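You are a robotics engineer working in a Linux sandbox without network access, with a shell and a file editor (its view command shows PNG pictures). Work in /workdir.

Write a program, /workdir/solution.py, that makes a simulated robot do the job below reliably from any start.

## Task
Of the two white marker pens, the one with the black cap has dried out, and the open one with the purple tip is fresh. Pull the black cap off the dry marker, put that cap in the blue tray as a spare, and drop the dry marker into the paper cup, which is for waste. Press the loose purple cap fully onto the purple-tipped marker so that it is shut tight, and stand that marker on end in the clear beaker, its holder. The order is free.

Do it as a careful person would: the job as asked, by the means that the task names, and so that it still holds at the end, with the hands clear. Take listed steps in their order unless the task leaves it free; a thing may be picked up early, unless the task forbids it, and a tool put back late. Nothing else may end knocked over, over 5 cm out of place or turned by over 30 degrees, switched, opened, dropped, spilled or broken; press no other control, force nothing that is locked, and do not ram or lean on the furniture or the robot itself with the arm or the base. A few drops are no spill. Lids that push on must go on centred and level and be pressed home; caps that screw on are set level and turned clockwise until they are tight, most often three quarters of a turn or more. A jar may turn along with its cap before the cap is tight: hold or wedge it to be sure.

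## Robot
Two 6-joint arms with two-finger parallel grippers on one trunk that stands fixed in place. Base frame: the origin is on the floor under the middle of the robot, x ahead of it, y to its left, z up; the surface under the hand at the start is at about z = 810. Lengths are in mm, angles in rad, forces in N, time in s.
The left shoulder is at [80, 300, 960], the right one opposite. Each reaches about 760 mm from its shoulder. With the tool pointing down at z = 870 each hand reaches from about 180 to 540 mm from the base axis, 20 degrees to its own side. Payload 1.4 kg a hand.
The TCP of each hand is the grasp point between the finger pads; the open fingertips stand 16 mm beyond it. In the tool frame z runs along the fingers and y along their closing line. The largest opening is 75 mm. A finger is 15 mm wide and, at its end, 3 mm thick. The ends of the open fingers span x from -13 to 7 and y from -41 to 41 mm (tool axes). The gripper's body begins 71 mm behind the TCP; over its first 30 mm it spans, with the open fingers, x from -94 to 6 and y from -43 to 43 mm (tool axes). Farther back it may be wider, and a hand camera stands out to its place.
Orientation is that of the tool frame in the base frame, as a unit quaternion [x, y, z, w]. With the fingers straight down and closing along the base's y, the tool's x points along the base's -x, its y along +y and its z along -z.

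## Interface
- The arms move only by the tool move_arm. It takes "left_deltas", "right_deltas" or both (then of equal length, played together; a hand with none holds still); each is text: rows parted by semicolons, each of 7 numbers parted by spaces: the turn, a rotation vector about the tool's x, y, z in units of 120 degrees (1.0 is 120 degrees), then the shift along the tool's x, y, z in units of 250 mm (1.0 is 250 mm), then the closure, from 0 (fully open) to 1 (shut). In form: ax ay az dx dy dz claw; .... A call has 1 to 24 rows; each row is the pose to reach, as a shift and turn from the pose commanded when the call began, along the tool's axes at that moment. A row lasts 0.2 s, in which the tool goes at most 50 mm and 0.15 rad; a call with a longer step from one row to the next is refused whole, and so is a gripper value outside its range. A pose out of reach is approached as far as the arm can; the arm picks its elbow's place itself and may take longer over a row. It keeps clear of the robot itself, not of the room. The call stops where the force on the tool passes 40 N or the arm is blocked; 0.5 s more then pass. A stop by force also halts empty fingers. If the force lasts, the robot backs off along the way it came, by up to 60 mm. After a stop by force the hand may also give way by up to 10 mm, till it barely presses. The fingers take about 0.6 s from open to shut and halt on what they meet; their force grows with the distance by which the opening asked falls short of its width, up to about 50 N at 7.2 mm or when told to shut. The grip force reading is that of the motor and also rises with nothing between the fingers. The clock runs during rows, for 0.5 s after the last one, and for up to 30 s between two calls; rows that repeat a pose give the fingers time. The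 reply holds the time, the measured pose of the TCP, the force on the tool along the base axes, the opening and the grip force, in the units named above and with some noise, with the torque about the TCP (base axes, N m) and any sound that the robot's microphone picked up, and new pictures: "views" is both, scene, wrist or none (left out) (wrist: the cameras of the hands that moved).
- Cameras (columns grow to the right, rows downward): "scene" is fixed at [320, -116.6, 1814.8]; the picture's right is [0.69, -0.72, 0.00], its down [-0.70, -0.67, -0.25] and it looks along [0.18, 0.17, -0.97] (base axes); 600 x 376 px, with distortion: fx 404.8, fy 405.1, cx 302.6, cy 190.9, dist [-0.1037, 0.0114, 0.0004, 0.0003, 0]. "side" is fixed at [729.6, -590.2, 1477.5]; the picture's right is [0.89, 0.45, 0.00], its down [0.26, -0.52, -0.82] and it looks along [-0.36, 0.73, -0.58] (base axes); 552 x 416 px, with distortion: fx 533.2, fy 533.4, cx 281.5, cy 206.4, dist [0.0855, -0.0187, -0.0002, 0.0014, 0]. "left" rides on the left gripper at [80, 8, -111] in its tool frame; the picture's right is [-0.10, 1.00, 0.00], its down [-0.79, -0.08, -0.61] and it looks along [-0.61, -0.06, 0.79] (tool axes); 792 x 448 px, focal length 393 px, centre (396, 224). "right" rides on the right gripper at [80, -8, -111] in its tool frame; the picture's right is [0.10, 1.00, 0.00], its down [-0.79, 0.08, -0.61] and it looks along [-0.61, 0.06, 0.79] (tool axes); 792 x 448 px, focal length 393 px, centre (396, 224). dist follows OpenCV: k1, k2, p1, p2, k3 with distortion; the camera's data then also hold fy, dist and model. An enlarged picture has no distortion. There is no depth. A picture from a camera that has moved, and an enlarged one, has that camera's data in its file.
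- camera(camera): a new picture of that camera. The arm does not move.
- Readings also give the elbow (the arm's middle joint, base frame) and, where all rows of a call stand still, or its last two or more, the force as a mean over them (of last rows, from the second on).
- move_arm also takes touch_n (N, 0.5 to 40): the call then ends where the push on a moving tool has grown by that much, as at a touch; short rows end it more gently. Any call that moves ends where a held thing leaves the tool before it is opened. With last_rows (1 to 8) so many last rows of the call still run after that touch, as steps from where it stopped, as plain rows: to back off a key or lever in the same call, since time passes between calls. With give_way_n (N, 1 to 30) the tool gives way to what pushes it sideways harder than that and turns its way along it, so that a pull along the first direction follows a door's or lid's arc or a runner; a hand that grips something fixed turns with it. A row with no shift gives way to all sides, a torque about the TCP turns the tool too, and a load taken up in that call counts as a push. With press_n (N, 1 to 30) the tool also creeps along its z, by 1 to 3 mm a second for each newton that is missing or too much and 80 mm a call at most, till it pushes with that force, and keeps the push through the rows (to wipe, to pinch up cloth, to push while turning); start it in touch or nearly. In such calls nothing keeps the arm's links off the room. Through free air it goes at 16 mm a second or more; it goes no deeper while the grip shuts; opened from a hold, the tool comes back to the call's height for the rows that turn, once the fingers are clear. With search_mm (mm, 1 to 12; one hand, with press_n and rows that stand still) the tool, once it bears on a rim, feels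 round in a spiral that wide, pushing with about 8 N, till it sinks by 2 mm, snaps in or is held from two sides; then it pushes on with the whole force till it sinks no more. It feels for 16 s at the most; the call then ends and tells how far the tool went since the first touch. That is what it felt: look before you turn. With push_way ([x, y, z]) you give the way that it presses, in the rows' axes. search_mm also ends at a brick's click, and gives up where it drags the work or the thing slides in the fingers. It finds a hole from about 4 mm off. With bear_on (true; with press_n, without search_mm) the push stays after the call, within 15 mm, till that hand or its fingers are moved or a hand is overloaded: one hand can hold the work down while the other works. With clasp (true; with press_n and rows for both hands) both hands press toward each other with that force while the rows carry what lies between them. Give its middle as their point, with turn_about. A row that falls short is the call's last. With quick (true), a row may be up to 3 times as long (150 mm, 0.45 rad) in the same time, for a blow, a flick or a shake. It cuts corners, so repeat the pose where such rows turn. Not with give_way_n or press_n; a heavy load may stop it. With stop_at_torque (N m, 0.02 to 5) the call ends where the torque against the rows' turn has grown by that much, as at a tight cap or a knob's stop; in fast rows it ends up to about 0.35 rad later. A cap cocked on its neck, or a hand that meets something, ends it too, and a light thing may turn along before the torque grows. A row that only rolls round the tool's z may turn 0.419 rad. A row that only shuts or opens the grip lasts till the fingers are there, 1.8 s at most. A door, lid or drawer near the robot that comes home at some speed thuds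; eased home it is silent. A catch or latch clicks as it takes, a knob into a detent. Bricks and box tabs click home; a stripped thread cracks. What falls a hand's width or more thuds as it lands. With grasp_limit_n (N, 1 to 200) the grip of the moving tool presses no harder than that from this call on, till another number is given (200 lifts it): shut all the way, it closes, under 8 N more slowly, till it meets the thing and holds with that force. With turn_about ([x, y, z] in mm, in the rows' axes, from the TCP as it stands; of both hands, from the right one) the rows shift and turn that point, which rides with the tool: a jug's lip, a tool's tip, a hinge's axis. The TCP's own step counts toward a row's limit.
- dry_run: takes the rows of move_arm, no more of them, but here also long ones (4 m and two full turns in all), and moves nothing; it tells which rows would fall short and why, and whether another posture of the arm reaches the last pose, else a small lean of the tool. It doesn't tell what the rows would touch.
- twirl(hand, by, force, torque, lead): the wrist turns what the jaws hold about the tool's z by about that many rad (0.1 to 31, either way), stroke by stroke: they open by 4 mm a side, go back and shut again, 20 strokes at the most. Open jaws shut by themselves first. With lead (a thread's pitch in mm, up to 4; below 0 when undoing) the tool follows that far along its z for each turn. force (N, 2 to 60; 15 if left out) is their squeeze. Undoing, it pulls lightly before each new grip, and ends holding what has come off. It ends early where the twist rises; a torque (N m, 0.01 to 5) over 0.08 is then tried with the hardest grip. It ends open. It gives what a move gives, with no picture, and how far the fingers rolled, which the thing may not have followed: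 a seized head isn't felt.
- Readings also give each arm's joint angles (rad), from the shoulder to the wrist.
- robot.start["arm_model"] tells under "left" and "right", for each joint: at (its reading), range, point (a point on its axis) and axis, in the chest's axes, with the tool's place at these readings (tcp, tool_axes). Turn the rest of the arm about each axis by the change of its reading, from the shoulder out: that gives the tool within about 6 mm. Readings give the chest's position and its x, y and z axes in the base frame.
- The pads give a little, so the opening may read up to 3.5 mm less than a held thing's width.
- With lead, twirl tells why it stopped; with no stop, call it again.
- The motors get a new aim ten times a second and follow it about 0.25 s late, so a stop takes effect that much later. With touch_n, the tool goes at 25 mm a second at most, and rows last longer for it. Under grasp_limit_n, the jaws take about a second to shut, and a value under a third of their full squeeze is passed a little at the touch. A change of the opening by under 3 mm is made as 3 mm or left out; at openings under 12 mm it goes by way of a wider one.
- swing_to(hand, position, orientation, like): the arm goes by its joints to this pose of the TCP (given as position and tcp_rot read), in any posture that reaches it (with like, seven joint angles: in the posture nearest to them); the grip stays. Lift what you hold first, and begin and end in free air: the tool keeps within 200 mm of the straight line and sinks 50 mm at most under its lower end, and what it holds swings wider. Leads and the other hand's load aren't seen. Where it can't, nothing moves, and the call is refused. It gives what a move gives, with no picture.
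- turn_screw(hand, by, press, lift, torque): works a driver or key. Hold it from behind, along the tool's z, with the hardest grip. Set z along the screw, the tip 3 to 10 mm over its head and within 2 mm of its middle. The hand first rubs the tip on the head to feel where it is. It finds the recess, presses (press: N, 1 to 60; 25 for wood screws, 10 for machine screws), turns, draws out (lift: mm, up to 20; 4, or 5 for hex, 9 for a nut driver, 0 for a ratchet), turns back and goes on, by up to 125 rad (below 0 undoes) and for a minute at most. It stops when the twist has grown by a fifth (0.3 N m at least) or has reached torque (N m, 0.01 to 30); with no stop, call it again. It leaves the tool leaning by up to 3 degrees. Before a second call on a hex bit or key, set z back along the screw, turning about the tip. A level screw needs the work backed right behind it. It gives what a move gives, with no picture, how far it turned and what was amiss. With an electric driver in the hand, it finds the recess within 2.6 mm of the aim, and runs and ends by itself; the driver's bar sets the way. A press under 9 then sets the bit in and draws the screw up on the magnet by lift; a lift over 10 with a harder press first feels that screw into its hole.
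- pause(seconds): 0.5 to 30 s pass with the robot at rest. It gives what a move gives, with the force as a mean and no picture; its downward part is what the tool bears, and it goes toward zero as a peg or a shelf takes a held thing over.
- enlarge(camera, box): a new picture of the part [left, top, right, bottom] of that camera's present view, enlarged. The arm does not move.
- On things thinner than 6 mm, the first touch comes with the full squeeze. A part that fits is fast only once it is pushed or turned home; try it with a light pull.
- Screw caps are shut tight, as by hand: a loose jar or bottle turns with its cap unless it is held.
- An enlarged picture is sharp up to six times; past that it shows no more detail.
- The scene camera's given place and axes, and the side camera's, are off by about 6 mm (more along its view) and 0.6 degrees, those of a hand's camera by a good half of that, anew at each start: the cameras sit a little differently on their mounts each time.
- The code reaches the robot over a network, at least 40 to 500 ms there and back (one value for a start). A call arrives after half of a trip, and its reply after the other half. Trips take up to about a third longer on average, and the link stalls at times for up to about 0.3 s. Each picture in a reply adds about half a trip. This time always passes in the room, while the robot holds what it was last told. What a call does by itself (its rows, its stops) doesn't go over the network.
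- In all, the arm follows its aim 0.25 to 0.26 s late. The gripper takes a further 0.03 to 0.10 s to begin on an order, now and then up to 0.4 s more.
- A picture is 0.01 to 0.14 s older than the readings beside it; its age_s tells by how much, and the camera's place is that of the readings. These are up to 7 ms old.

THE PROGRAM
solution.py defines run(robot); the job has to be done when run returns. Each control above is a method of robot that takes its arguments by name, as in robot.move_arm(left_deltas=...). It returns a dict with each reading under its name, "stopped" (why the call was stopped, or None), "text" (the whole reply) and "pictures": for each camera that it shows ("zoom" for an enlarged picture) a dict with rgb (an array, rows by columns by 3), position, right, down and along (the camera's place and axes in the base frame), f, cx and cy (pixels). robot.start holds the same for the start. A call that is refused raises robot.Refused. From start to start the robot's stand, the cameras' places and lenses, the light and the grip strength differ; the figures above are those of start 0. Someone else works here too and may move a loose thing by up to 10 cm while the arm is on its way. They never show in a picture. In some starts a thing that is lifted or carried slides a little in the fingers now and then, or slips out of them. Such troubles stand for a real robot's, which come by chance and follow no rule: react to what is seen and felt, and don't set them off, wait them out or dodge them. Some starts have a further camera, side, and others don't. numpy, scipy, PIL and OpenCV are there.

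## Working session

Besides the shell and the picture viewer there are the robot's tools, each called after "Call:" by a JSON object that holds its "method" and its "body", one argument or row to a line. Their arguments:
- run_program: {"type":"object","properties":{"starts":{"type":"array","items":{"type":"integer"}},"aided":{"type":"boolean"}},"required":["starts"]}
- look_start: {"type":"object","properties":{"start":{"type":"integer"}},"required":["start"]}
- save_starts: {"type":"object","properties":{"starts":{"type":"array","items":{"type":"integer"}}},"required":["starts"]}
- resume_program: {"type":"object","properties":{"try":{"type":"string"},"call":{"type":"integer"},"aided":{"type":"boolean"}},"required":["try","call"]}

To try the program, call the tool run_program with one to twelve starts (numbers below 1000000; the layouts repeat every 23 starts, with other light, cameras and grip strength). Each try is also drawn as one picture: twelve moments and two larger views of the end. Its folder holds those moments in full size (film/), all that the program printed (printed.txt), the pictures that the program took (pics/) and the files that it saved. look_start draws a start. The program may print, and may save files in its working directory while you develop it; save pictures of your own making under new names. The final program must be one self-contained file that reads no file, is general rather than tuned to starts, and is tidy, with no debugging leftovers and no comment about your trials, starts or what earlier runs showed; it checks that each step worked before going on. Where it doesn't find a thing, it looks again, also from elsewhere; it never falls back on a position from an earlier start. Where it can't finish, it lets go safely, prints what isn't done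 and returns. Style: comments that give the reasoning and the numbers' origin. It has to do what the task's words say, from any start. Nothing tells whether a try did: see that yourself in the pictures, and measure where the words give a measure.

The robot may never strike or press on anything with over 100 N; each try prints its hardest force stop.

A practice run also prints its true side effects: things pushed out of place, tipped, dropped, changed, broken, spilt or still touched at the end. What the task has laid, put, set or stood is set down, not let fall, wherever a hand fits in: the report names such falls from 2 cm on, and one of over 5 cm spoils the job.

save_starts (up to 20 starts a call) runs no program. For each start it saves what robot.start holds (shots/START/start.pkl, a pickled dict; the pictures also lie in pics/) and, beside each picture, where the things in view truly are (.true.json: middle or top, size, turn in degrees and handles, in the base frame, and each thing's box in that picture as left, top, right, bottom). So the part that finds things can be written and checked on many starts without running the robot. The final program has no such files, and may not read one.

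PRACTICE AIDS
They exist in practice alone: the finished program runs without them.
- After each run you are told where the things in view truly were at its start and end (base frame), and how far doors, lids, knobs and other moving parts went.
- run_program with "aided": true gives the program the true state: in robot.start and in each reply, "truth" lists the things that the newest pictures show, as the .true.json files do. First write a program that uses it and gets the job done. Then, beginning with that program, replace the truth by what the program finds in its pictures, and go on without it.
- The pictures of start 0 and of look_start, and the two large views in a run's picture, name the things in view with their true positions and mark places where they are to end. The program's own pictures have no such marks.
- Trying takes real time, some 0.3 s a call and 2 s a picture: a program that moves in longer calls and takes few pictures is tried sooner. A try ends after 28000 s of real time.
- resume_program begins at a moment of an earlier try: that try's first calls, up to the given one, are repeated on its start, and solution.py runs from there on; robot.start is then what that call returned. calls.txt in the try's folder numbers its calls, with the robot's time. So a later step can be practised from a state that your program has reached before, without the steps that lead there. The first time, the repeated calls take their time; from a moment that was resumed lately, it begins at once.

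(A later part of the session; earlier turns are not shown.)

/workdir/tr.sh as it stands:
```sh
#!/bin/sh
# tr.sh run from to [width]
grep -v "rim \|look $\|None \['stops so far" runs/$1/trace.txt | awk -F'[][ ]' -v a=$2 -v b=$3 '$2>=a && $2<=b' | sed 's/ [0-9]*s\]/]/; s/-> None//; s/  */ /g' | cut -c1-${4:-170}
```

Call:
{"method": "run_program", "body": {
  "starts": [0,1,2,3,4,5,6,7],
  "aided": true
}}

```text
start 0: the program ran to its end; ended at 496 s after 292 calls; force stops 0; side effects: none; picture: runs/044_start0/film.png
truly, at the start (base frame, mm): marker middle [470.0, 161.0, 819.0], turned 0.0 degrees; paper cup middle [620.0, 110.0, 866.0], turned 0.0 degrees; marker middle [500.0, -89.0, 819.0], turned 0.0 degrees; beaker middle [560.0, -170.0, 875.0], turned 0.0 degrees; parts tray middle [550.0, 430.0, 845.0], turned 90.0 degrees; experiment module middle [590.0, -390.0, 860.0], turned 0.0 degrees; marker cap middle [470.0, 108.0, 819.0], turned 0.0 degrees; marker cap middle [460.0, 70.0, 831.0], turned 0.0 degrees; first desk left drawer middle [542.0, 370.0, 691.0], slid to 0.0 (shut 0.0, open 320.0); first desk right drawer middle [542.0, -230.0, 691.0], slid to 0.0 (shut 0.0, open 320.0); first power console voltage knob middle [751.0, 330.0, 925.0], turned to -0.0 degrees (shut 0.0, open 228.0); first power console direct voltage knob middle [751.0, -280.0, 930.0], turned to 0.0 degrees (shut 0.0, open 240.0); first power console direct current switch middle [755.0, -180.0, 910.0], turned to -7.0 degrees (shut -7.0, open 7.0); first power console start button middle [755.0, 522.0, 890.0], slid to -0.0 (shut 0.0, open 3.0)
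truly, at the end (base frame, mm): marker middle [628.0, 127.0, 873.0], turned -53.0 degrees; paper cup middle [620.0, 110.0, 866.0], turned 0.0 degrees; marker middle [563.0, -164.0, 873.0], turned -36.0 degrees; beaker middle [560.0, -170.0, 875.0], turned 0.0 degrees; parts tray middle [550.0, 430.0, 845.0], turned 90.0 degrees; marker cap middle [547.0, 435.0, 823.0], turned 90.0 degrees; fuse holder middle [459.0, -347.0, 680.0], turned -90.0 degrees; experiment module middle [590.0, -390.0, 860.0], turned 0.0 degrees
truly, parts that move: first desk left drawer slides from 0 (shut) to 320 (open) mm: 0 at the start, 0 to 0 on the way, 0 at the end; first desk right drawer slides from 0 (shut) to 320 (open) mm: 0 at the start, 0 to 0 on the way, 0 at the end; first power console voltage knob turns from 0 (shut) to 228 (open) degrees: -0 at the start, -0 to -0 on the way, -0 at the end; first power console direct voltage knob turns from 0 (shut) to 240 (open) degrees: 0 at the start, 0 to 0 on the way, 0 at the end; first power console direct current switch turns from -7 (shut) to 7 (open) degrees: -7 at the start, -7 to -7 on the way, -7 at the end; first power console start button slides from 0 (shut) to 3 (open) mm: -0 at the start, -0 to -0 on the way, -0 at the end; first power console stop button slides from 0 (shut) to 3 (open) mm: -0 at the start, -0 to -0 on the way, -0 at the end; first resistance box tens knob turns from 0 (shut) to 270 (open) degrees: 0 at the start, 0 to 0 on the way, 0 at the end
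[79] STALE cup [620. 109. 922.] believed at [575. 155. 922.]
[106] STALE black marker [470. 154. 819.] believed at [516. 234. 819.]
[201] STALE beaker [ 561. -171.  940.] believed at [ 632. -181.  940.]
[224] STALE beaker [ 561. -171.  940.] believed at [ 648. -154.  940.]
[292] The purple marker is in the beaker.
[292] The black cap is in the tray.
[292] The black marker is in the cup.

start 1: the program ran to its end; ended at 606 s after 286 calls; force stops 0; side effects: none; picture: runs/044_start1/film.png
truly, at the start (base frame, mm): marker middle [420.0, 111.0, 819.0], turned 0.0 degrees; paper cup middle [570.0, 60.0, 866.0], turned 0.0 degrees; marker middle [450.0, -139.0, 819.0], turned 0.0 degrees; beaker middle [510.0, -220.0, 875.0], turned 0.0 degrees; parts tray middle [500.0, 380.0, 845.0], turned 90.0 degrees; terminal strip middle [411.0, -280.0, 671.0], turned -86.0 degrees; first desk right drawer middle [492.0, -280.0, 691.0], slid to 0.0 (shut 0.0, open 320.0); first desk left drawer middle [492.0, 320.0, 691.0], slid to 0.0 (shut 0.0, open 320.0); experiment module middle [540.0, -440.0, 860.0], turned 0.0 degrees; marker cap middle [420.0, 58.0, 819.0], turned 0.0 degrees; marker cap middle [410.0, 20.0, 831.0], turned 0.0 degrees; first power console direct voltage knob middle [701.0, -330.0, 930.0], turned to 0.0 degrees (shut 0.0, open 240.0); first power console direct current switch middle [705.0, -230.0, 910.0], turned to -7.0 degrees (shut -7.0, open 7.0)
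truly, at the end (base frame, mm): marker middle [580.0, 73.0, 872.0], turned -33.0 degrees; paper cup middle [570.0, 60.0, 866.0], turned 0.0 degrees; marker middle [518.0, -223.0, 873.0], turned -92.0 degrees; beaker middle [510.0, -220.0, 875.0], turned 0.0 degrees; parts tray middle [500.0, 380.0, 845.0], turned 90.0 degrees; marker cap middle [502.0, 383.0, 823.0], turned 90.0 degrees; fuse holder middle [409.0, -397.0, 680.0], turned -90.0 degrees; experiment module middle [540.0, -440.0, 860.0], turned 0.0 degrees
truly, parts that move: first desk right drawer slides from 0 (shut) to 320 (open) mm: 0 at the start, 0 to 0 on the way, 0 at the end; first desk left drawer slides from 0 (shut) to 320 (open) mm: 0 at the start, 0 to 0 on the way, 0 at the end; first power console direct voltage knob turns from 0 (shut) to 240 (open) degrees: 0 at the start, 0 to 0 on the way, 0 at the end; first power console direct current switch turns from -7 (shut) to 7 (open) degrees: -7 at the start, -7 to -7 on the way, -7 at the end; first reverse contactor plunger slides from 0 (shut) to 5 (open) mm: -0 at the start, -0 to -0 on the way, -0 at the end; first contactor module reverse button slides from 0 (shut) to 3 (open) mm: -0 at the start, -0 to -0 on the way, -0 at the end; first resistance box tens knob turns from 0 (shut) to 270 (open) degrees: 0 at the start, 0 to 0 on the way, 0 at the end; first forward contactor plunger slides from 0 (shut) to 5 (open) mm: -0 at the start, -0 to -0 on the way, -0 at the end
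[63] STALE black marker [417. 104. 819.] believed at [381.  63. 819.]
[83] STALE black marker [381.  63. 819.] believed at [382. 132. 819.]
[119] STALE cup [568.  62. 922.] believed at [615.  17. 922.]
[192] STALE beaker [ 509. -219.  940.] believed at [ 602. -194.  940.]
[286] The purple marker is in the beaker.
[286] The black cap is in the tray.
[286] The black marker is in the cup.

start 2: the program ran to its end; ended at 487 s after 290 calls; force stops 0; side effects: none; picture: runs/044_start2/film.png
truly, at the start (base frame, mm): marker middle [420.0, 161.0, 819.0], turned 0.0 degrees; paper cup middle [570.0, 110.0, 866.0], turned 0.0 degrees; marker middle [450.0, -89.0, 819.0], turned 0.0 degrees; beaker middle [510.0, -170.0, 875.0], turned 0.0 degrees; experiment module middle [540.0, -390.0, 860.0], turned 0.0 degrees; first desk right drawer middle [492.0, -230.0, 691.0], slid to 0.0 (shut 0.0, open 320.0); marker cap middle [420.0, 108.0, 819.0], turned 0.0 degrees; parts tray middle [500.0, 430.0, 845.0], turned 90.0 degrees; marker cap middle [410.0, 70.0, 831.0], turned 0.0 degrees; first desk left drawer middle [492.0, 370.0, 691.0], slid to 0.0 (shut 0.0, open 320.0); first power console direct voltage knob middle [701.0, -280.0, 930.0], turned to 0.0 degrees (shut 0.0, open 240.0); first power console direct current switch middle [705.0, -180.0, 910.0], turned to -7.0 degrees (shut -7.0, open 7.0); first power console voltage knob middle [701.0, 330.0, 925.0], turned to -0.0 degrees (shut 0.0, open 228.0)
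truly, at the end (base frame, mm): marker middle [577.0, 122.0, 871.0], turned -54.0 degrees; paper cup middle [569.0, 109.0, 866.0], turned 0.0 degrees; marker middle [512.0, -168.0, 873.0], turned -7.0 degrees; beaker middle [510.0, -170.0, 875.0], turned 0.0 degrees; marker cap middle [495.0, 426.0, 823.0], turned 1.0 degrees; parts tray middle [500.0, 430.0, 845.0], turned 90.0 degrees; experiment module middle [540.0, -390.0, 860.0], turned 0.0 degrees; fuse holder middle [409.0, -347.0, 680.0], turned -90.0 degrees; first desk left drawer middle [492.0, 370.0, 691.0], slid to 0.0 (shut 0.0, open 320.0)
truly, parts that move: first desk right drawer slides from 0 (shut) to 320 (open) mm: 0 at the start, 0 to 0 on the way, 0 at the end; first desk left drawer slides from 0 (shut) to 320 (open) mm: 0 at the start, 0 to 0 on the way, 0 at the end; first power console direct voltage knob turns from 0 (shut) to 240 (open) degrees: 0 at the start, 0 to 0 on the way, 0 at the end; first power console direct current switch turns from -7 (shut) to 7 (open) degrees: -7 at the start, -7 to -7 on the way, -7 at the end; first power console voltage knob turns from 0 (shut) to 228 (open) degrees: -0 at the start, -0 to -0 on the way, -0 at the end; first voltmeter input switch turns from -7 (shut) to 7 (open) degrees: -7 at the start, -7 to -7 on the way, -7 at the end; first reverse contactor plunger slides from 0 (shut) to 5 (open) mm: -0 at the start, -0 to -0 on the way, -0 at the end; first power console start button slides from 0 (shut) to 3 (open) mm: -0 at the start, -0 to -0 on the way, -0 at the end
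[56] STALE black marker [417. 154. 819.] believed at [384.  71. 819.]
[290] The purple marker is in the beaker.
[290] The black cap is in the tray.
[290] The black marker is in the cup.

start 3: the program ran to its end; ended at 706 s after 374 calls; force stops 0; side effects: none; picture: runs/044_start3/film.png
truly, at the start (base frame, mm): marker middle [470.0, 161.0, 819.0], turned 0.0 degrees; paper cup middle [620.0, 110.0, 866.0], turned 0.0 degrees; marker middle [500.0, -89.0, 819.0], turned 0.0 degrees; beaker middle [560.0, -170.0, 875.0], turned 0.0 degrees; parts tray middle [550.0, 430.0, 845.0], turned 90.0 degrees; experiment module middle [590.0, -390.0, 860.0], turned 0.0 degrees; marker cap middle [470.0, 108.0, 819.0], turned 0.0 degrees; marker cap middle [460.0, 70.0, 831.0], turned 0.0 degrees; first desk right drawer middle [542.0, -230.0, 691.0], slid to 0.0 (shut 0.0, open 320.0); first desk left drawer middle [542.0, 370.0, 691.0], slid to 0.0 (shut 0.0, open 320.0); first power console direct voltage knob middle [751.0, -280.0, 930.0], turned to 0.0 degrees (shut 0.0, open 240.0); first power console voltage knob middle [751.0, 330.0, 925.0], turned to -0.0 degrees (shut 0.0, open 228.0); first power console direct current switch middle [755.0, -180.0, 910.0], turned to -7.0 degrees (shut -7.0, open 7.0); first power console start button middle [755.0, 522.0, 890.0], slid to -0.0 (shut 0.0, open 3.0)
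truly, at the end (base frame, mm): marker middle [610.0, 99.0, 871.0], turned -33.0 degrees; paper cup middle [621.0, 111.0, 866.0], turned 0.0 degrees; marker middle [610.0, -183.0, 873.0], turned -28.0 degrees; beaker middle [608.0, -183.0, 875.0], turned 0.0 degrees; parts tray middle [550.0, 430.0, 845.0], turned 90.0 degrees; marker cap middle [551.0, 433.0, 823.0], turned 89.0 degrees; fuse holder middle [459.0, -347.0, 680.0], turned -90.0 degrees; experiment module middle [590.0, -390.0, 860.0], turned 0.0 degrees
truly, parts that move: first desk right drawer slides from 0 (shut) to 320 (open) mm: 0 at the start, 0 to 0 on the way, 0 at the end; first desk left drawer slides from 0 (shut) to 320 (open) mm: 0 at the start, 0 to 0 on the way, 0 at the end; first power console direct voltage knob turns from 0 (shut) to 240 (open) degrees: 0 at the start, 0 to 0 on the way, 0 at the end; first power console voltage knob turns from 0 (shut) to 228 (open) degrees: -0 at the start, -0 to -0 on the way, -0 at the end; first power console direct current switch turns from -7 (shut) to 7 (open) degrees: -7 at the start, -7 to -7 on the way, -7 at the end; first power console start button slides from 0 (shut) to 3 (open) mm: -0 at the start, -0 to -0 on the way, -0 at the end; first contactor module stop button slides from 0 (shut) to 3 (open) mm: -0 at the start, -0 to -0 on the way, -0 at the end; first reverse contactor plunger slides from 0 (shut) to 5 (open) mm: -0 at the start, -0 to -0 on the way, -0 at the end
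[56] STALE cup [622. 112. 922.] believed at [536.  70. 922.]
[98] STALE cup [622. 112. 922.] believed at [567. 161. 922.]
[171] Setback: a move ended early: stopped in row 24 (left hand): the arm was blocked (hand on the other arm); the commanded pose is now the measured one
[203] STALE cup [622. 112. 922.] believed at [597.  39. 922.]
[219] Setback: a hand is held back by something
[340] STALE cup [622. 112. 922.] believed at [547.  73. 922.]
[347] Setback: the cup is no longer where it was
[374] The purple marker is in the beaker.
[374] The black cap is in the tray.
[374] The black marker is in the cup.

start 4: the program ran to its end; ended at 534 s after 315 calls; force stops 0; side effects: none; picture: runs/044_start4/film.png
truly, at the start (base frame, mm): marker middle [420.0, 111.0, 819.0], turned 0.0 degrees; paper cup middle [570.0, 60.0, 866.0], turned 0.0 degrees; marker middle [450.0, -139.0, 819.0], turned 0.0 degrees; beaker middle [510.0, -220.0, 875.0], turned 0.0 degrees; parts tray middle [500.0, 380.0, 845.0], turned 90.0 degrees; first desk left drawer middle [492.0, 320.0, 691.0], slid to 0.0 (shut 0.0, open 320.0); first desk right drawer middle [492.0, -280.0, 691.0], slid to 0.0 (shut 0.0, open 320.0); experiment module middle [540.0, -440.0, 860.0], turned 0.0 degrees; marker cap middle [420.0, 58.0, 819.0], turned 0.0 degrees; marker cap middle [410.0, 20.0, 831.0], turned 0.0 degrees; first power console voltage knob middle [701.0, 280.0, 925.0], turned to -0.0 degrees (shut 0.0, open 228.0); first power console direct voltage knob middle [701.0, -330.0, 930.0], turned to 0.0 degrees (shut 0.0, open 240.0); first power console direct current switch middle [705.0, -230.0, 910.0], turned to -7.0 degrees (shut -7.0, open 7.0); first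 power console start button middle [705.0, 472.0, 890.0], slid to -0.0 (shut 0.0, open 3.0)
truly, at the end (base frame, mm): marker middle [578.0, 70.0, 871.0], turned -34.0 degrees; paper cup middle [569.0, 59.0, 866.0], turned 0.0 degrees; marker middle [504.0, -218.0, 873.0], turned 35.0 degrees; beaker middle [510.0, -220.0, 875.0], turned 0.0 degrees; parts tray middle [497.0, 380.0, 845.0], turned 90.0 degrees; marker cap middle [498.0, 387.0, 823.0], turned 0.0 degrees; experiment module middle [540.0, -440.0, 860.0], turned 0.0 degrees; fuse holder middle [409.0, -397.0, 680.0], turned -90.0 degrees; marker cap middle [504.0, -218.0, 926.0], turned 12.0 degrees
truly, parts that move: first desk left drawer slides from 0 (shut) to 320 (open) mm: 0 at the start, 0 to 0 on the way, 0 at the end; first desk right drawer slides from 0 (shut) to 320 (open) mm: 0 at the start, 0 to 0 on the way, 0 at the end; first power console voltage knob turns from 0 (shut) to 228 (open) degrees: -0 at the start, -0 to -0 on the way, -0 at the end; first power console direct voltage knob turns from 0 (shut) to 240 (open) degrees: 0 at the start, 0 to 0 on the way, 0 at the end; first power console direct current switch turns from -7 (shut) to 7 (open) degrees: -7 at the start, -7 to -7 on the way, -7 at the end; first power console start button slides from 0 (shut) to 3 (open) mm: -0 at the start, -0 to -0 on the way, -0 at the end; first reverse contactor plunger slides from 0 (shut) to 5 (open) mm: -0 at the start, -0 to -0 on the way, -0 at the end; first contactor module stop button slides from 0 (shut) to 3 (open) mm: -0 at the start, -0 to -0 on the way, -0 at the end
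[158] STALE cup [570.  59. 922.] believed at [577. -15. 922.]
[205] Setback: the black marker slipped out of the fingers
[258] STALE tray [509. 380. 880.] believed at [494. 476. 880.]
[262] Setback: the tray is no longer where it was
[315] The purple marker is in the beaker.
[315] The black cap is in the tray.
[315] The black marker is in the cup.

start 5: the program ran to its end; ended at 541 s after 308 calls; force stops 0; side effects: none; picture: runs/044_start5/film.png
truly, at the start (base frame, mm): marker middle [420.0, 161.0, 819.0], turned 0.0 degrees; paper cup middle [570.0, 110.0, 866.0], turned 0.0 degrees; marker middle [450.0, -89.0, 819.0], turned 0.0 degrees; beaker middle [510.0, -170.0, 875.0], turned 0.0 degrees; experiment module middle [540.0, -390.0, 860.0], turned 0.0 degrees; first desk right drawer middle [492.0, -230.0, 691.0], slid to 0.0 (shut 0.0, open 320.0); marker cap middle [420.0, 108.0, 819.0], turned 0.0 degrees; parts tray middle [500.0, 430.0, 845.0], turned 90.0 degrees; marker cap middle [410.0, 70.0, 831.0], turned 0.0 degrees; first desk left drawer middle [492.0, 370.0, 691.0], slid to 0.0 (shut 0.0, open 320.0); first power console direct voltage knob middle [701.0, -280.0, 930.0], turned to 0.0 degrees (shut 0.0, open 240.0); first power console direct current switch middle [705.0, -180.0, 910.0], turned to -7.0 degrees (shut -7.0, open 7.0); first power console voltage knob middle [701.0, 330.0, 925.0], turned to -0.0 degrees (shut 0.0, open 228.0)
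truly, at the end (base frame, mm): marker middle [576.0, 126.0, 872.0], turned -6.0 degrees; paper cup middle [570.0, 109.0, 866.0], turned 0.0 degrees; marker middle [515.0, -165.0, 873.0], turned -60.0 degrees; beaker middle [510.0, -170.0, 875.0], turned 0.0 degrees; parts tray middle [500.0, 430.0, 845.0], turned 90.0 degrees; marker cap middle [499.0, 436.0, 823.0], turned 90.0 degrees; experiment module middle [540.0, -390.0, 860.0], turned 0.0 degrees; fuse holder middle [409.0, -347.0, 680.0], turned -90.0 degrees; first desk left drawer middle [492.0, 370.0, 691.0], slid to 0.0 (shut 0.0, open 320.0)
truly, parts that move: first desk right drawer slides from 0 (shut) to 320 (open) mm: 0 at the start, 0 to 0 on the way, 0 at the end; first desk left drawer slides from 0 (shut) to 320 (open) mm: 0 at the start, 0 to 0 on the way, 0 at the end; first power console direct voltage knob turns from 0 (shut) to 240 (open) degrees: 0 at the start, 0 to 0 on the way, 0 at the end; first power console direct current switch turns from -7 (shut) to 7 (open) degrees: -7 at the start, -7 to -7 on the way, -7 at the end; first power console voltage knob turns from 0 (shut) to 228 (open) degrees: -0 at the start, -0 to -0 on the way, -0 at the end; first voltmeter input switch turns from -7 (shut) to 7 (open) degrees: -7 at the start, -7 to -7 on the way, -7 at the end; first reverse contactor plunger slides from 0 (shut) to 5 (open) mm: -0 at the start, -0 to -0 on the way, -0 at the end; first contactor module stop button slides from 0 (shut) to 3 (open) mm: -0 at the start, -0 to -0 on the way, -0 at the end
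[79] STALE black marker [419. 155. 819.] believed at [488. 194. 819.]
[115] STALE black marker [419. 155. 819.] believed at [409.  94. 819.]
[179] STALE beaker [ 510. -171.  940.] believed at [ 440. -101.  940.]
[186] Setback: the beaker is no longer where it was
[243] STALE beaker [ 510. -171.  940.] believed at [ 436. -144.  940.]
[308] The purple marker is in the beaker.
[308] The black cap is in the tray.
[308] The black marker is in the cup.

start 6: the program ran to its end; ended at 492 s after 289 calls; force stops 0; side effects: none; picture: runs/044_start6/film.png
truly, at the start (base frame, mm): marker middle [470.0, 161.0, 819.0], turned 0.0 degrees; paper cup middle [620.0, 110.0, 866.0], turned 0.0 degrees; marker middle [500.0, -89.0, 819.0], turned 0.0 degrees; beaker middle [560.0, -170.0, 875.0], turned 0.0 degrees; parts tray middle [550.0, 430.0, 845.0], turned 90.0 degrees; experiment module middle [590.0, -390.0, 860.0], turned 0.0 degrees; marker cap middle [470.0, 108.0, 819.0], turned 0.0 degrees; marker cap middle [460.0, 70.0, 831.0], turned 0.0 degrees; first desk right drawer middle [542.0, -230.0, 691.0], slid to 0.0 (shut 0.0, open 320.0); first desk left drawer middle [542.0, 370.0, 691.0], slid to 0.0 (shut 0.0, open 320.0); first power console direct voltage knob middle [751.0, -280.0, 930.0], turned to 0.0 degrees (shut 0.0, open 240.0); first power console voltage knob middle [751.0, 330.0, 925.0], turned to -0.0 degrees (shut 0.0, open 228.0); first power console direct current switch middle [755.0, -180.0, 910.0], turned to -7.0 degrees (shut -7.0, open 7.0); first power console start button middle [755.0, 522.0, 890.0], slid to -0.0 (shut 0.0, open 3.0)
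truly, at the end (base frame, mm): marker middle [620.0, 112.0, 867.0], turned -41.0 degrees; paper cup middle [619.0, 109.0, 866.0], turned 0.0 degrees; marker middle [570.0, -166.0, 873.0], turned -35.0 degrees; beaker middle [560.0, -170.0, 875.0], turned 0.0 degrees; parts tray middle [550.0, 430.0, 845.0], turned 90.0 degrees; marker cap middle [545.0, 433.0, 823.0], turned 90.0 degrees; fuse holder middle [459.0, -347.0, 680.0], turned -90.0 degrees; experiment module middle [590.0, -390.0, 860.0], turned 0.0 degrees
truly, parts that move: first desk right drawer slides from 0 (shut) to 320 (open) mm: 0 at the start, 0 to 0 on the way, 0 at the end; first desk left drawer slides from 0 (shut) to 320 (open) mm: 0 at the start, 0 to 0 on the way, 0 at the end; first power console direct voltage knob turns from 0 (shut) to 240 (open) degrees: 0 at the start, 0 to 0 on the way, 0 at the end; first power console voltage knob turns from 0 (shut) to 228 (open) degrees: -0 at the start, -0 to -0 on the way, -0 at the end; first power console direct current switch turns from -7 (shut) to 7 (open) degrees: -7 at the start, -7 to -7 on the way, -7 at the end; first power console start button slides from 0 (shut) to 3 (open) mm: -0 at the start, -0 to -0 on the way, -0 at the end; first power console stop button slides from 0 (shut) to 3 (open) mm: -0 at the start, -0 to -0 on the way, -0 at the end; first power console emergency stop button slides from 0 (shut) to 8 (open) mm: 0 at the start, 0 to 0 on the way, 0 at the end
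[77] STALE cup [618. 111. 922.] believed at [601. 191. 922.]
[101] STALE beaker [ 561. -170.  940.] believed at [ 484. -138.  940.]
[101] Setback: no free way for the left arm
[188] STALE tray [550. 434. 880.] believed at [569. 378. 880.]
[236] Setback: the tray is no longer where it was
[289] The purple marker is in the beaker.
[289] The black cap is in the tray.
[289] The black marker is in the cup.

start 7: the program ran to its end; ended at 566 s after 356 calls; force stops 0; side effects: none; picture: runs/044_start7/film.png
truly, at the start (base frame, mm): marker middle [420.0, 111.0, 819.0], turned 0.0 degrees; paper cup middle [570.0, 60.0, 866.0], turned 0.0 degrees; marker middle [450.0, -139.0, 819.0], turned 0.0 degrees; beaker middle [510.0, -220.0, 875.0], turned 0.0 degrees; parts tray middle [500.0, 380.0, 845.0], turned 90.0 degrees; first desk right drawer middle [492.0, -280.0, 691.0], slid to 0.0 (shut 0.0, open 320.0); first desk left drawer middle [492.0, 320.0, 691.0], slid to 0.0 (shut 0.0, open 320.0); experiment module middle [540.0, -440.0, 860.0], turned 0.0 degrees; marker cap middle [420.0, 58.0, 819.0], turned 0.0 degrees; marker cap middle [410.0, 20.0, 831.0], turned 0.0 degrees; first power console direct voltage knob middle [701.0, -330.0, 930.0], turned to 0.0 degrees (shut 0.0, open 240.0); first power console voltage knob middle [701.0, 280.0, 925.0], turned to -0.0 degrees (shut 0.0, open 228.0); first power console direct current switch middle [705.0, -230.0, 910.0], turned to -7.0 degrees (shut -7.0, open 7.0); first power console start button middle [705.0, 472.0, 890.0], slid to -0.0 (shut 0.0, open 3.0)
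truly, at the end (base frame, mm): marker middle [587.0, 63.0, 872.0], turned -71.0 degrees; paper cup middle [569.0, 60.0, 866.0], turned 0.0 degrees; marker middle [508.0, -212.0, 873.0], turned -24.0 degrees; beaker middle [510.0, -220.0, 875.0], turned 0.0 degrees; marker cap middle [480.0, 381.0, 823.0], turned 89.0 degrees; parts tray middle [500.0, 380.0, 845.0], turned 90.0 degrees; experiment module middle [540.0, -440.0, 860.0], turned 0.0 degrees; fuse holder middle [409.0, -397.0, 680.0], turned -90.0 degrees; marker cap middle [508.0, -212.0, 926.0], turned -49.0 degrees
truly, parts that move: first desk right drawer slides from 0 (shut) to 320 (open) mm: 0 at the start, 0 to 0 on the way, 0 at the end; first desk left drawer slides from 0 (shut) to 320 (open) mm: 0 at the start, 0 to 0 on the way, 0 at the end; first power console direct voltage knob turns from 0 (shut) to 240 (open) degrees: 0 at the start, 0 to 0 on the way, 0 at the end; first power console voltage knob turns from 0 (shut) to 228 (open) degrees: -0 at the start, -0 to -0 on the way, -0 at the end; first power console direct current switch turns from -7 (shut) to 7 (open) degrees: -7 at the start, -7 to -7 on the way, -7 at the end; first power console start button slides from 0 (shut) to 3 (open) mm: -0 at the start, -0 to -0 on the way, -0 at the end; first reverse contactor plunger slides from 0 (shut) to 5 (open) mm: -0 at the start, -0 to -0 on the way, -0 at the end; first contactor module stop button slides from 0 (shut) to 3 (open) mm: -0 at the start, -0 to -0 on the way, -0 at the end
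[57] STALE cup [571.  64. 922.] believed at [615.  97. 922.]
[77] STALE purple marker [ 453. -138.  819.] believed at [512. -89. 819.]
[98] STALE cup [571.  64. 922.] believed at [605. 111. 922.]
[119] STALE beaker [ 516. -219.  940.] believed at [ 543. -139.  940.]
[356] The purple marker is in the beaker.
[356] The black cap is in the tray.
[356] The black marker is in the cup.
```

```bash
cd /workdir && ./tr.sh 044_start3 140 260 170
```

```text
[140] drive 7 3 0.00 [-0.01 0.01 -0.08] [ 0.18 -0.26 1.77] -> -2.28 aside [ 1.2 0.9 -0.4] ang 3.7 F [ 0.3 -2.6 -0.9] [-1.6 1.9 -1.4]
[141] drive 7 3 0.00 [-0. 0.01 -0.04] [ 0.09 -0.13 0.89] -> -2.41 aside [ 0.7 0.6 -0.7] ang 1.7 F [ 1.1 -0.3 0.7] [-0.7 3.4 -2.1]
[142] drive 7 3 0.00 [-0. 0. -0.] [ 0. -0. 0.] -> -2.35 aside [ 0.8 0.7 -1.2] ang 2.2 F [ 1. -0.6 1.3] [-1.3 2.3 -1.4]
[143] drive 0 4 -> -4.20 aside [ 1.3 1. -1. ] ang 2.0 F [ 1.7 -5.9 -1. ] [-2.4 4. -2.4]
[143] enter 0.00 -> True 
[144] drive -7.00 8 -> -7.40 aside [ 1.8 1.2 -0.5] ang 1.9 F [ 1.4 -10.5 -3.4] [-5. 7.2 1.2]
[145] drive -9.15 13 -> -10.65 aside [ 2.4 1.6 -0.2] ang 2.3 F [ 8.1 -12.3 -3.2] [-8.2 11.3 1.4]
[146] TEXT None ['heard: snap']
[146] drive -12.40 18 -> -14.41 aside [3. 1.8 0.3] ang 3.0 F [ 4.1 -19.7 -5.3] [-10.5 15.3 3.9]
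[147] drive -15.81 22 -> -17.09 aside [3.4 2. 0.7] ang 3.0 F [ 18.1 -17. -3.7] [-13.2 18.6 4.4]
[150] drive -9.39 11.00 !! a move ended early: out of reach
[153] drive 0 0 -> -12.71 aside [2.1 1.3 0.4] ang 2.1 F [ 11.8 -11.6 -1.8] [-7.5 9.6 3.5]
[154] drive -12.71 -3 -> -10.86 aside [ 1.4 1. -0.4] ang 1.3 F [ 2.7 -15.9 -4. ] [-6.3 8.8 3.7]
[155] drive -10.86 -3 -> -10.84 aside [ 1.4 1. -0.4] ang 1.6 F [ 3.8 -15.3 -2.8] [-7.1 7.9 2.8]
[158] drive -12.71 0 -> -12.47 aside [1.8 1.1 0.4] ang 1.7 F [15.7 -7.8 -3. ] [-7.7 11. 2.2]
[158] holds -> True 
[159] drive -15.27 8 -> -16.77 aside [3.1 1.7 1.6] ang 1.9 F [ 18. -16.8 -6.2] [-14.3 20. 6.5]
[162] drive -18.52 13 !! a move ended early: out of reach
[163] drive 0 0 -> -17.28 aside [3.1 1.8 0.8] ang 2.2 F [ 11.4 -19.3 -6.6] [-16.9 21.1 5. ]
[163] plan_insertion left purple marker+ [14.3 -0.6 36.7] [-0.67 -0.01 -0.75] beaker 
[163] hand_over left right
[164] grip left 32.00 31.9 [428.33 57.29 922.92]
[168] find_tray -> [556. 436. 880.] [126. 88.] 
[169] /look cup:[622. 112. 922.] beaker:[ 611. -181. 940.] tray:[556. 436. 880.] [126. 88.] black marker:black marker+ [471.6 130.8 818.9] [-0. -1. 0.] fit#49
[169] plan_insertion right purple marker+ [41.9 7.4 7.3] [ 0.99 0.01 -0.13] beaker 
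[169] put_aside right
[169] plan_laying right purple marker+ [41.9 7.4 7.3] [ 0.99 0.01 -0.13] [14: [468.37 10. 810. ] .. [ 508.37 -120. 810. ]] 810.00 -> [8: T[485.5 -28.2 838. ] z[ 0.18 0.1 
[169] plan_grasps purple marker+ [447.7 -41.6 819. ] [-0.87 -0.49 0. ] [1: left .. left] [2: -76 .. 28] -> [26: grasp(left turn 180 lean -10 s 28 o 42) .. grasp(left turn
[169] plan_grasps purple marker+ [447.7 -41.6 819. ] [-0.87 -0.49 0. ] [1: right .. right] [2: -76 .. 28] -> [20: grasp(right turn 0 lean 10 s 28 o 42) .. grasp(right tur
[169] plan_grasps purple marker+ [456.3 -50.4 819. ] [-0.51 -0.86 0. ] [1: left .. left] [2: -76 .. 28] -> [2: grasp(left turn 0 lean -30 s 28 o 42) .. grasp(left turn 0 
[169] plan_grasps purple marker+ [456.3 -50.4 819. ] [-0.51 -0.86 0. ] [1: right .. right] [2: -76 .. 28] -> [20: grasp(right turn 0 lean 10 s 28 o 42) .. grasp(right tur
[169] plan_grasps purple marker+ [448. -17.9 819. ] [-0.86 0.51 0. ] [1: left .. left] [2: -76 .. 28] -> [16: grasp(left turn 0 lean 10 s 28 o 42) .. grasp(left turn 0 le
[169] plan_grasps purple marker+ [448. -17.9 819. ] [-0.86 0.51 0. ] [1: right .. right] [2: -76 .. 28] -> [42: grasp(right turn 0 lean 10 s 28 o 42) .. grasp(right turn 
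[169] plan_grasps purple marker+ [444.7 -29.7 819. ] [-1. 0.01 0. ] [1: left .. left] [2: -76 .. 28] -> [16: grasp(left turn 0 lean 10 s 28 o 42) .. grasp(left turn 0 lea
[169] plan_grasps purple marker+ [444.7 -29.7 819. ] [-1. 0.01 0. ] [1: right .. right] [2: -76 .. 28] -> [20: grasp(right turn 0 lean 10 s 28 o 42) .. grasp(right turn 0
[169] plan_grasps purple marker+ [468.1 -53.7 819. ] [-0.01 -1. 0. ] [1: left .. left] [2: -76 .. 28] -> [13: grasp(left turn 180 lean 20 s -76 o 42) .. grasp(left turn 0
[169] plan_grasps purple marker+ [468.1 -53.7 819. ] [-0.01 -1. 0. ] [1: right .. right] [2: -76 .. 28] -> [16: grasp(right turn 0 lean 10 s 28 o 42) .. grasp(right turn 
[169] plan_grasps purple marker+ [456.8 -9.3 819. ] [-0.49 0.87 0. ] [1: left .. left] [2: -76 .. 28] -> [16: grasp(left turn 0 lean 10 s 28 o 42) .. grasp(left turn 0 le
[169] plan_grasps purple marker+ [456.8 -9.3 819. ] [-0.49 0.87 0. ] [1: right .. right] [2: -76 .. 28] -> [36: grasp(right turn 0 lean 0 s 28 o 42) .. grasp(right turn 1
[169] plan_grasps purple marker+ [480. -50.7 819. ] [ 0.49 -0.87 0. ] [1: left .. left] [2: -76 .. 28] -> [16: grasp(left turn 180 lean 10 s -76 o 42) .. grasp(left turn 
[169] plan_grasps purple marker+ [480. -50.7 819. ] [ 0.49 -0.87 0. ] [1: right .. right] [2: -76 .. 28] -> [36: grasp(right turn 180 lean 0 s -76 o 42) .. grasp(right tu
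[169] plan_grasps purple marker+ [488.6 -2. 819. ] [ 0.86 -0.51 0. ] [1: left .. left] [2: -76 .. 28] -> [20: grasp(left turn 180 lean 10 s -76 o 42) .. grasp(left turn 1
[169] plan_grasps purple marker+ [488.6 -2. 819. ] [ 0.86 -0.51 0. ] [1: right .. right] [2: -76 .. 28] -> [36: grasp(right turn 0 lean -10 s -76 o 42) .. grasp(right tur
[169] stand_by left
[169] route n 6 from [380. 94. 933.] to [380. 95. 998.] xmin 369 zmax 998 low 908
[169] route n 37 from [380. 95. 998.] to [181. 509. 975.] xmin 181 zmax 1044 low 948
[170] TEXT stopped in row 24 (left hand): the arm was blocked (hand on the other arm); the commanded pose is now the measured one ['stopped in row 24 (left hand): the arm
[171] travel left T[181.2 509. 975. ] z[ 0.09 0.15 -0.98] x[-0.49 -0.85 -0.17] !! a move ended early: stopped in row 24 (left hand): the arm was blocked (hand on the othe
[171] /stand_by !! a move ended early: stopped in row 24 (left hand): the arm was blocked (hand on the other arm); the commanded pose is now the measured one
[171] /put_aside !! a move ended early: stopped in row 24 (left hand): the arm was blocked (hand on the other arm); the commanded pose is now the measured one
[171] PRINT Setback: a move ended early: stopped in row 24 (left hand): the arm was blocked (hand on the other arm); the commanded pose is now the measured one
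[171] recover 
[175] /look tray:[556. 436. 880.] [126. 88.] black marker:black marker+ [471.6 130.8 818.9] [-0. -1. 0.] cup:[622. 112. 922.] beaker:[ 611. -181. 940.] fit#49
[175] plan_insertion right purple marker+ [41.9 7.4 7.3] [ 0.99 0.01 -0.13] beaker 
[175] put_aside right
[175] plan_laying right purple marker+ [41.9 7.4 7.3] [ 0.99 0.01 -0.13] [14: [468.37 10. 810. ] .. [ 508.37 -120. 810. ]] 810.00 -> [8: T[485.5 -28.2 838. ] z[ 0.18 0.1 
[175] plan_grasps purple marker+ [447.7 -41.6 819. ] [-0.87 -0.49 0. ] [1: left .. left] [2: -76 .. 28] -> [26: grasp(left turn 180 lean -10 s 28 o 42) .. grasp(left turn
[175] plan_grasps purple marker+ [447.7 -41.6 819. ] [-0.87 -0.49 0. ] [1: right .. right] [2: -76 .. 28] -> [20: grasp(right turn 0 lean 10 s 28 o 42) .. grasp(right tur
[175] plan_grasps purple marker+ [456.3 -50.4 819. ] [-0.51 -0.86 0. ] [1: left .. left] [2: -76 .. 28] -> [2: grasp(left turn 0 lean -30 s 28 o 42) .. grasp(left turn 0 
[175] plan_grasps purple marker+ [456.3 -50.4 819. ] [-0.51 -0.86 0. ] [1: right .. right] [2: -76 .. 28] -> [20: grasp(right turn 0 lean 10 s 28 o 42) .. grasp(right tur
[175] plan_grasps purple marker+ [448. -17.9 819. ] [-0.86 0.51 0. ] [1: left .. left] [2: -76 .. 28] -> [16: grasp(left turn 0 lean 10 s 28 o 42) .. grasp(left turn 0 le
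[175] plan_grasps purple marker+ [448. -17.9 819. ] [-0.86 0.51 0. ] [1: right .. right] [2: -76 .. 28] -> [42: grasp(right turn 0 lean 10 s 28 o 42) .. grasp(right turn 
[175] plan_grasps purple marker+ [444.7 -29.7 819. ] [-1. 0.01 0. ] [1: left .. left] [2: -76 .. 28] -> [16: grasp(left turn 0 lean 10 s 28 o 42) .. grasp(left turn 0 lea
[175] plan_grasps purple marker+ [444.7 -29.7 819. ] [-1. 0.01 0. ] [1: right .. right] [2: -76 .. 28] -> [20: grasp(right turn 0 lean 10 s 28 o 42) .. grasp(right turn 0
[175] plan_grasps purple marker+ [468.1 -53.7 819. ] [-0.01 -1. 0. ] [1: left .. left] [2: -76 .. 28] -> [13: grasp(left turn 180 lean 20 s -76 o 42) .. grasp(left turn 0
[175] plan_grasps purple marker+ [468.1 -53.7 819. ] [-0.01 -1. 0. ] [1: right .. right] [2: -76 .. 28] -> [16: grasp(right turn 0 lean 10 s 28 o 42) .. grasp(right turn 
[175] plan_grasps purple marker+ [456.8 -9.3 819. ] [-0.49 0.87 0. ] [1: left .. left] [2: -76 .. 28] -> [16: grasp(left turn 0 lean 10 s 28 o 42) .. grasp(left turn 0 le
[175] plan_grasps purple marker+ [456.8 -9.3 819. ] [-0.49 0.87 0. ] [1: right .. right] [2: -76 .. 28] -> [36: grasp(right turn 0 lean 0 s 28 o 42) .. grasp(right turn 1
[175] plan_grasps purple marker+ [480. -50.7 819. ] [ 0.49 -0.87 0. ] [1: left .. left] [2: -76 .. 28] -> [16: grasp(left turn 180 lean 10 s -76 o 42) .. grasp(left turn 
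[175] plan_grasps purple marker+ [480. -50.7 819. ] [ 0.49 -0.87 0. ] [1: right .. right] [2: -76 .. 28] -> [36: grasp(right turn 180 lean 0 s -76 o 42) .. grasp(right tu
[175] plan_grasps purple marker+ [488.6 -2. 819. ] [ 0.86 -0.51 0. ] [1: left .. left] [2: -76 .. 28] -> [20: grasp(left turn 180 lean 10 s -76 o 42) .. grasp(left turn 1
[175] plan_grasps purple marker+ [488.6 -2. 819. ] [ 0.86 -0.51 0. ] [1: right .. right] [2: -76 .. 28] -> [36: grasp(right turn 0 lean -10 s -76 o 42) .. grasp(right tur
[175] stand_by left
[175] route n 20 from [ 415. 197. 1004.] to [181. 509. 975.] xmin 181 zmax 1054 low 955
[176] travel left T[181.2 509. 975. ] z[ 0.09 0.15 -0.98] x[-0.49 -0.85 -0.17] off 7.2
[176] route n 31 from [ 436. 202. 1008.] to [474. -26. 986.] xmin 436 zmax 1008 low 959
[176] route n 6 from [474. -26. 986.] to [468. -30. 874.] xmin 468 zmax 986 low 861
[184] travel right T[485.5 -28.2 888. ] z[ 0.18 0.1 -0.98] x[-0.85 -0.49 -0.21] off 4.9
[194] lower right 22 [483.87 -28.54 833.79] lag [-10.2 -9.69 -1.07] F [4.9 3.2 3.4]
[195] grip right 32.00 32.5 [483.97 -28.73 833.39]
[196] route n 4 from [494. -19. 895.] to [497. -17. 974.] xmin 494 zmax 974 low 903
[196] route n 29 from [497. -17. 974.] to [ 189. -507. 975.] xmin 189 zmax 1000 low 958
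[198] travel right T[ 189.4 -506.6 975. ] z[ 0.09 -0.15 -0.98] x[-0.49 0.85 -0.17] off 26.2
[201] find_tray -> [555. 434. 880.] [127. 88.] 
[203] /look cup:[622. 112. 922.] beaker:[ 611. -181. 940.] tray:[555. 434. 880.] [127. 88.] black marker:black marker+ [471.7 130.8 818.9] [-0. -1. 0.] purple marker:purp
[203] PRINT STALE cup [622. 112. 922.] believed at [597. 39. 922.]
[203] plan_grasps purple marker+ [446.9 -48.6 819. ] [-0.87 -0.49 0. ] [1: right .. right] [2: -76 .. 28] -> [16: grasp(right turn 0 lean 0 s 28 o 42) .. grasp(right turn
[203] plan_insertion right purple marker+ [-28. 0. 8.] [ 1. -0. -0.] beaker 
[203] plan_insertion right purple marker+ [-28.8 0. 14.2] [ 0.98 0. -0.17] beaker 
[203] plan_insertion right purple marker+ [-28.2 0. 20.3] [ 0.94 -0. -0.34] beaker 
[203] plan_insertion right purple marker+ [-28. 0. 8.] [ 1. -0. -0.] beaker 
[203] plan_insertion right purple marker+ [-28.8 0. 14.2] [ 0.98 0. -0.17] beaker 
[203] plan_insertion right purple marker+ [-26.5 0. 26.1] [ 0.87 0. -0.5 ] beaker 
[203] plan_insertion right purple marker+ [-28.2 0. 20.3] [ 0.94 -0. -0.34] beaker 
[203] plan_insertion right purple marker+ [-24.3 0. 30.3] [ 0.79 0. -0.62] beaker 
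[203] plan_insertion right purple marker+ [-26.5 0. 26.1] [ 0.87 0. -0.5 ] beaker 
[203] plan_insertion right purple marker+ [-24.3 0. 30.3] [ 0.79 0. -0.62] beaker 
[203] plan_insertion right purple marker+ [ 57.6 0. -33.7] [ 0.79 0. -0.62] beaker 
[203] plan_insertion right purple marker+ [ 51.6 -0. -39.9] [ 0.71 -0. -0.71] beaker 
[203] plan_insertion right purple marker+ [-21.9 0. 33.7] [ 0.71 -0. -0.71] beaker 
[203] plan_insertion right purple marker+ [ 51.6 -0. -39.9] [ 0.71 -0. -0.71] beaker 
[203] plan_insertion right purple marker+ [-21.9 0. 33.7] [ 0.71 -0. -0.71] beaker 
[203] plan_insertion right purple marker+ [ 57.6 0. -33.7] [ 0.79 0. -0.62] beaker 
[203] plan_grasps purple marker+ [446.9 -48.6 819. ] [-0.87 -0.49 0. ] [1: left .. left] [2: -76 .. 28] -> [22: grasp(left turn 180 lean -10 s 28 o 42) .. grasp(left turn
[203] plan_insertion left purple marker+ [28.8 0. 14. ] [-0.98 0. -0.17] beaker 
[203] plan_insertion left purple marker+ [-24.3 0. 30.3] [ 0.79 0. -0.62] beaker 
[203] plan_insertion left purple marker+ [-26.5 0. 26.1] [ 0.87 0. -0.5 ] beaker 
[203] plan_insertion left purple marker+ [28.8 0. 14. ] [-0.98 0. -0.17] beaker 
[203] plan_insertion left purple marker+ [28.3 0. 20. ] [-0.94 0. -0.34] beaker -> [12: T[ 572.1 -171.7 1082.7] z[ 0.81 -0.57 -0.12] x[-0.02 0.18 -0.98] .. T[ 603.7 -175.
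[203] pick purple marker+ [446.9 -48.6 819. ] [-0.87 -0.49 0. ] grasp(left turn 180 lean -20 s 28 o 42)
[203] stand_by right
[203] route n 43 from [181. 509. 975.] to [422. -71. 975.] xmin 181 zmax 1040 low 954
[206] travel left T[421.7 -71. 975.4] z[ 0.4 0.01 -0.92] x[0.78 0.51 0.35] 20 off 12.1
[209] route n 6 from [409. -77. 989.] to [418. -65. 878.] xmin 409 zmax 989 low 861
[212] travel left T[417.7 -64.8 878.1] z[ 0.3 0.17 -0.94] x[0.82 0.46 0.34] 3 off 2.8
[216] sight left purple marker+ [446.9 -48.6 819. ] [-0.87 -0.49 0. ] -> purple marker+ [446.1 -49.1 819. ] [-0.88 -0.48 0. ] fit#51
[219] /pick !! a hand is held back by something
[219] PRINT Setback: a hand is held back by something
[219] recover 
[222] stand_by left
[222] route n 4 from [416. -65. 915.] to [417. -66. 982.] xmin 416 zmax 982 low 919
[222] route n 44 from [417. -66. 982.] to [181. 509. 975.] xmin 181 zmax 1020 low 958
[224] travel left T[181.2 509. 975. ] z[ 0.09 0.15 -0.98] x[-0.49 -0.85 -0.17] off 0.4
[224] stand_by right
[227] find_tray -> [555. 434. 880.] [127. 88.] 
[229] /look cup:[622. 112. 922.] beaker:[ 611. -181. 940.] tray:[555. 434. 880.] [127. 88.] black marker:black marker+ [471.7 130.8 818.9] [ 0. -1. 0.] purple marker:purp
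[229] plan_grasps purple marker+ [446.9 -48.6 819. ] [-0.87 -0.48 0. ] [1: right .. right] [2: -76 .. 28] -> [20: grasp(right turn 0 lean 0 s 28 o 42) .. grasp(right turn
[229] plan_insertion right purple marker+ [-28. 0. 8.] [ 1. 0. -0.] beaker 
[229] plan_insertion right purple marker+ [-28.7 0. 14.2] [ 0.98 -0. -0.17] beaker 
[229] plan_insertion right purple marker+ [ 69.5 0. -15.2] [ 0.94 0. -0.34] beaker 
[229] plan_insertion right purple marker+ [-28.2 0. 20.3] [ 0.94 0. -0.34] beaker 
[229] plan_insertion right purple marker+ [-28. 0. 8.] [ 1. 0. -0.] beaker 
[229] plan_insertion right purple marker+ [-28.7 0. 14.2] [ 0.98 -0. -0.17] beaker 
[229] plan_insertion right purple marker+ [ 63.6 0. -25.9] [ 0.87 0. -0.5 ] beaker 
[229] plan_insertion right purple marker+ [-26.5 0. 26.1] [ 0.87 0. -0.5 ] beaker 
[229] plan_insertion right purple marker+ [ 69.5 0. -15.2] [ 0.94 0. -0.34] beaker 
[229] plan_insertion right purple marker+ [-28.2 0. 20.3] [ 0.94 0. -0.34] beaker 
[229] plan_insertion right purple marker+ [ 57.6 0. -33.7] [ 0.79 -0. -0.62] beaker 
[229] plan_insertion right purple marker+ [-24.3 -0. 30.3] [ 0.79 -0. -0.62] beaker 
[229] plan_insertion right purple marker+ [ 63.6 0. -25.9] [ 0.87 0. -0.5 ] beaker 
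[229] plan_insertion right purple marker+ [-26.5 0. 26.1] [ 0.87 0. -0.5 ] beaker 
[229] plan_insertion right purple marker+ [ 57.6 0. -33.7] [ 0.79 -0. -0.62] beaker 
[229] plan_insertion right purple marker+ [-24.3 -0. 30.3] [ 0.79 -0. -0.62] beaker 
[229] plan_insertion right purple marker+ [ 51.6 -0. -39.9] [ 0.71 -0. -0.71] beaker 
[229] plan_insertion right purple marker+ [-21.9 0. 33.7] [ 0.71 -0. -0.71] beaker 
[229] plan_insertion right purple marker+ [ 51.6 -0. -39.9] [ 0.71 -0. -0.71] beaker 
[229] plan_insertion right purple marker+ [-21.9 0. 33.7] [ 0.71 -0. -0.71] beaker 
[229] plan_grasps purple marker+ [446.9 -48.6 819. ] [-0.87 -0.48 0. ] [1: left .. left] [2: -76 .. 28] -> [22: grasp(left turn 180 lean -10 s 28 o 42) .. grasp(left turn
[229] plan_insertion left purple marker+ [28.8 0. 14. ] [-0.98 0. -0.17] beaker 
[229] plan_insertion left purple marker+ [ 57.6 0. -33.7] [ 0.79 -0. -0.62] beaker 
[229] plan_insertion left purple marker+ [-24.3 -0. 30.3] [ 0.79 -0. -0.62] beaker 
[229] plan_insertion left purple marker+ [-26.5 0. 26.1] [ 0.87 0. -0.5 ] beaker 
[229] plan_insertion left purple marker+ [28.8 0. 14. ] [-0.98 0. -0.17] beaker 
[229] plan_insertion left purple marker+ [-28.2 0. 20.3] [ 0.94 0. -0.34] beaker 
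[229] plan_insertion left purple marker+ [ 57.6 0. -33.7] [ 0.79 -0. -0.62] beaker 
[229] plan_insertion left purple marker+ [-24.3 -0. 30.3] [ 0.79 -0. -0.62] beaker 
[229] plan_insertion left purple marker+ [-26.5 0. 26.1] [ 0.87 0. -0.5 ] beaker 
[229] plan_insertion left purple marker+ [-69.4 0. -15.6] [-0.94 0. -0.34] beaker 
[229] plan_insertion left purple marker+ [-28.2 0. 20.3] [ 0.94 0. -0.34] beaker 
[229] plan_insertion left purple marker+ [28.3 0. 20. ] [-0.94 0. -0.34] beaker -> [12: T[ 596.7 -143.7 1082.7] z[ 0.67 -0.73 -0.12] x[-0.18 -0. -0.98] .. T[ 604.6 -174.5
[229] pick purple marker+ [446.9 -48.6 819. ] [-0.87 -0.48 0. ] grasp(left turn 180 lean -20 s 28 o 42)
[229] stand_by right
[229] route n 35 from [181. 509. 975.] to [421. -71. 985.] xmin 181 zmax 998 low 960
[231] travel left T[421.4 -70.6 985.2] z[ 0.41 -0.01 -0.91] x[0.78 0.52 0.35] 20 off 1.1
[234] route n 5 from [421. -71. 985.] to [418. -65. 878.] xmin 418 zmax 985 low 861
[236] travel left T[417.6 -64.8 878.1] z[ 0.3 0.17 -0.94] x[0.82 0.46 0.34] 3 off 0.7
[240] sight left purple marker+ [446.9 -48.6 819. ] [-0.87 -0.48 0. ] -> purple marker+ [447.7 -47.6 819. ] [-0.87 -0.48 0. ] fit#54
[243] sight left purple marker+ [447.7 -47.6 819. ] [-0.87 -0.48 0. ] -> purple marker+ [448. -47.5 819. ] [-0.87 -0.49 0. ] fit#55
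[249] lower left 15 [418.94 -64.4 829.5 ] lag [ 0.01 -0.6 7.85] F [ 0.6 -3.4 4.4]
[250] grip left 0 17.1 [419.04 -64.49 829.4 ]
[254] find_tray -> [556. 436. 880.] [126. 88.] 
[255] /look cup:[622. 111. 922.] beaker:[ 611. -181. 940.] tray:[556. 436. 880.] [126. 88.] black marker:black marker+ [471.8 130.8 818.9] [ 0. -1. 0.] fit#57
[255] plan_insertion left purple marker+ [28.3 0. 20. ] [-0.94 0. -0.34] beaker -> [12: T[ 580.3 -154. 1082.4] z[ 0.75 -0.66 -0.09] x[-0.07 0.06 -1. ] .. T[ 604.1 -175. 9
[255] deliver left [12: T[ 580.3 -154. 1082.4] z[ 0.75 -0.66 -0.09] x[-0.07 0.06 -1. ] .. T[ 604.1 -175. 946. ] z[ 0.71 -0.62 -0.34] x[-0.26 0.23 -0.94]]
[255] plan_vantage right .. [2: [0.66 0.75 0. ] .. [-0.66 -0.75 -0. ]] 330 -> T[ 381.4 -314.3 1145.8] z[ 0.62 0.6 -0.51] x[-0.78 0.48 -0.4 ] 
[255] route n 18 from [ 199. -520. 995.] to [ 381. -314. 1146.] xmin 199 zmax 1146 low 982
[256] travel right T[ 381.4 -314.3 1145.8] z[ 0.62 0.6 -0.51] x[-0.78 0.48 -0.4 ] off 2.7
[256] route n 5 from [469. -36. 879.] to [473. -42. 967.] xmin 469 zmax 967 low 892
[256] route n 33 from [473. -42. 967.] to [ 598. -170. 1029.] xmin 473 zmax 1030 low 941
[258] travel left T[ 580.3 -154. 1082.4] z[ 0.75 -0.66 -0.09] x[-0.07 0.06 -1. ] off 2.5
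[258] locate_held left
[259] /locate_held purple marker+ [28.3 0. 20. ] [-0.94 0. -0.34] fit#57
[259] confirm left beaker
[259] route n 11 from [ 598. -170. 1029.] to [ 534. -105. 1027.] xmin 534 zmax 1032 low 962
[260] travel left T[ 516.6 -89.6 1080. ] z[ 0.75 -0.66 -0.1 ] x[-0.07 0.06 -1. ] off 4.1
```

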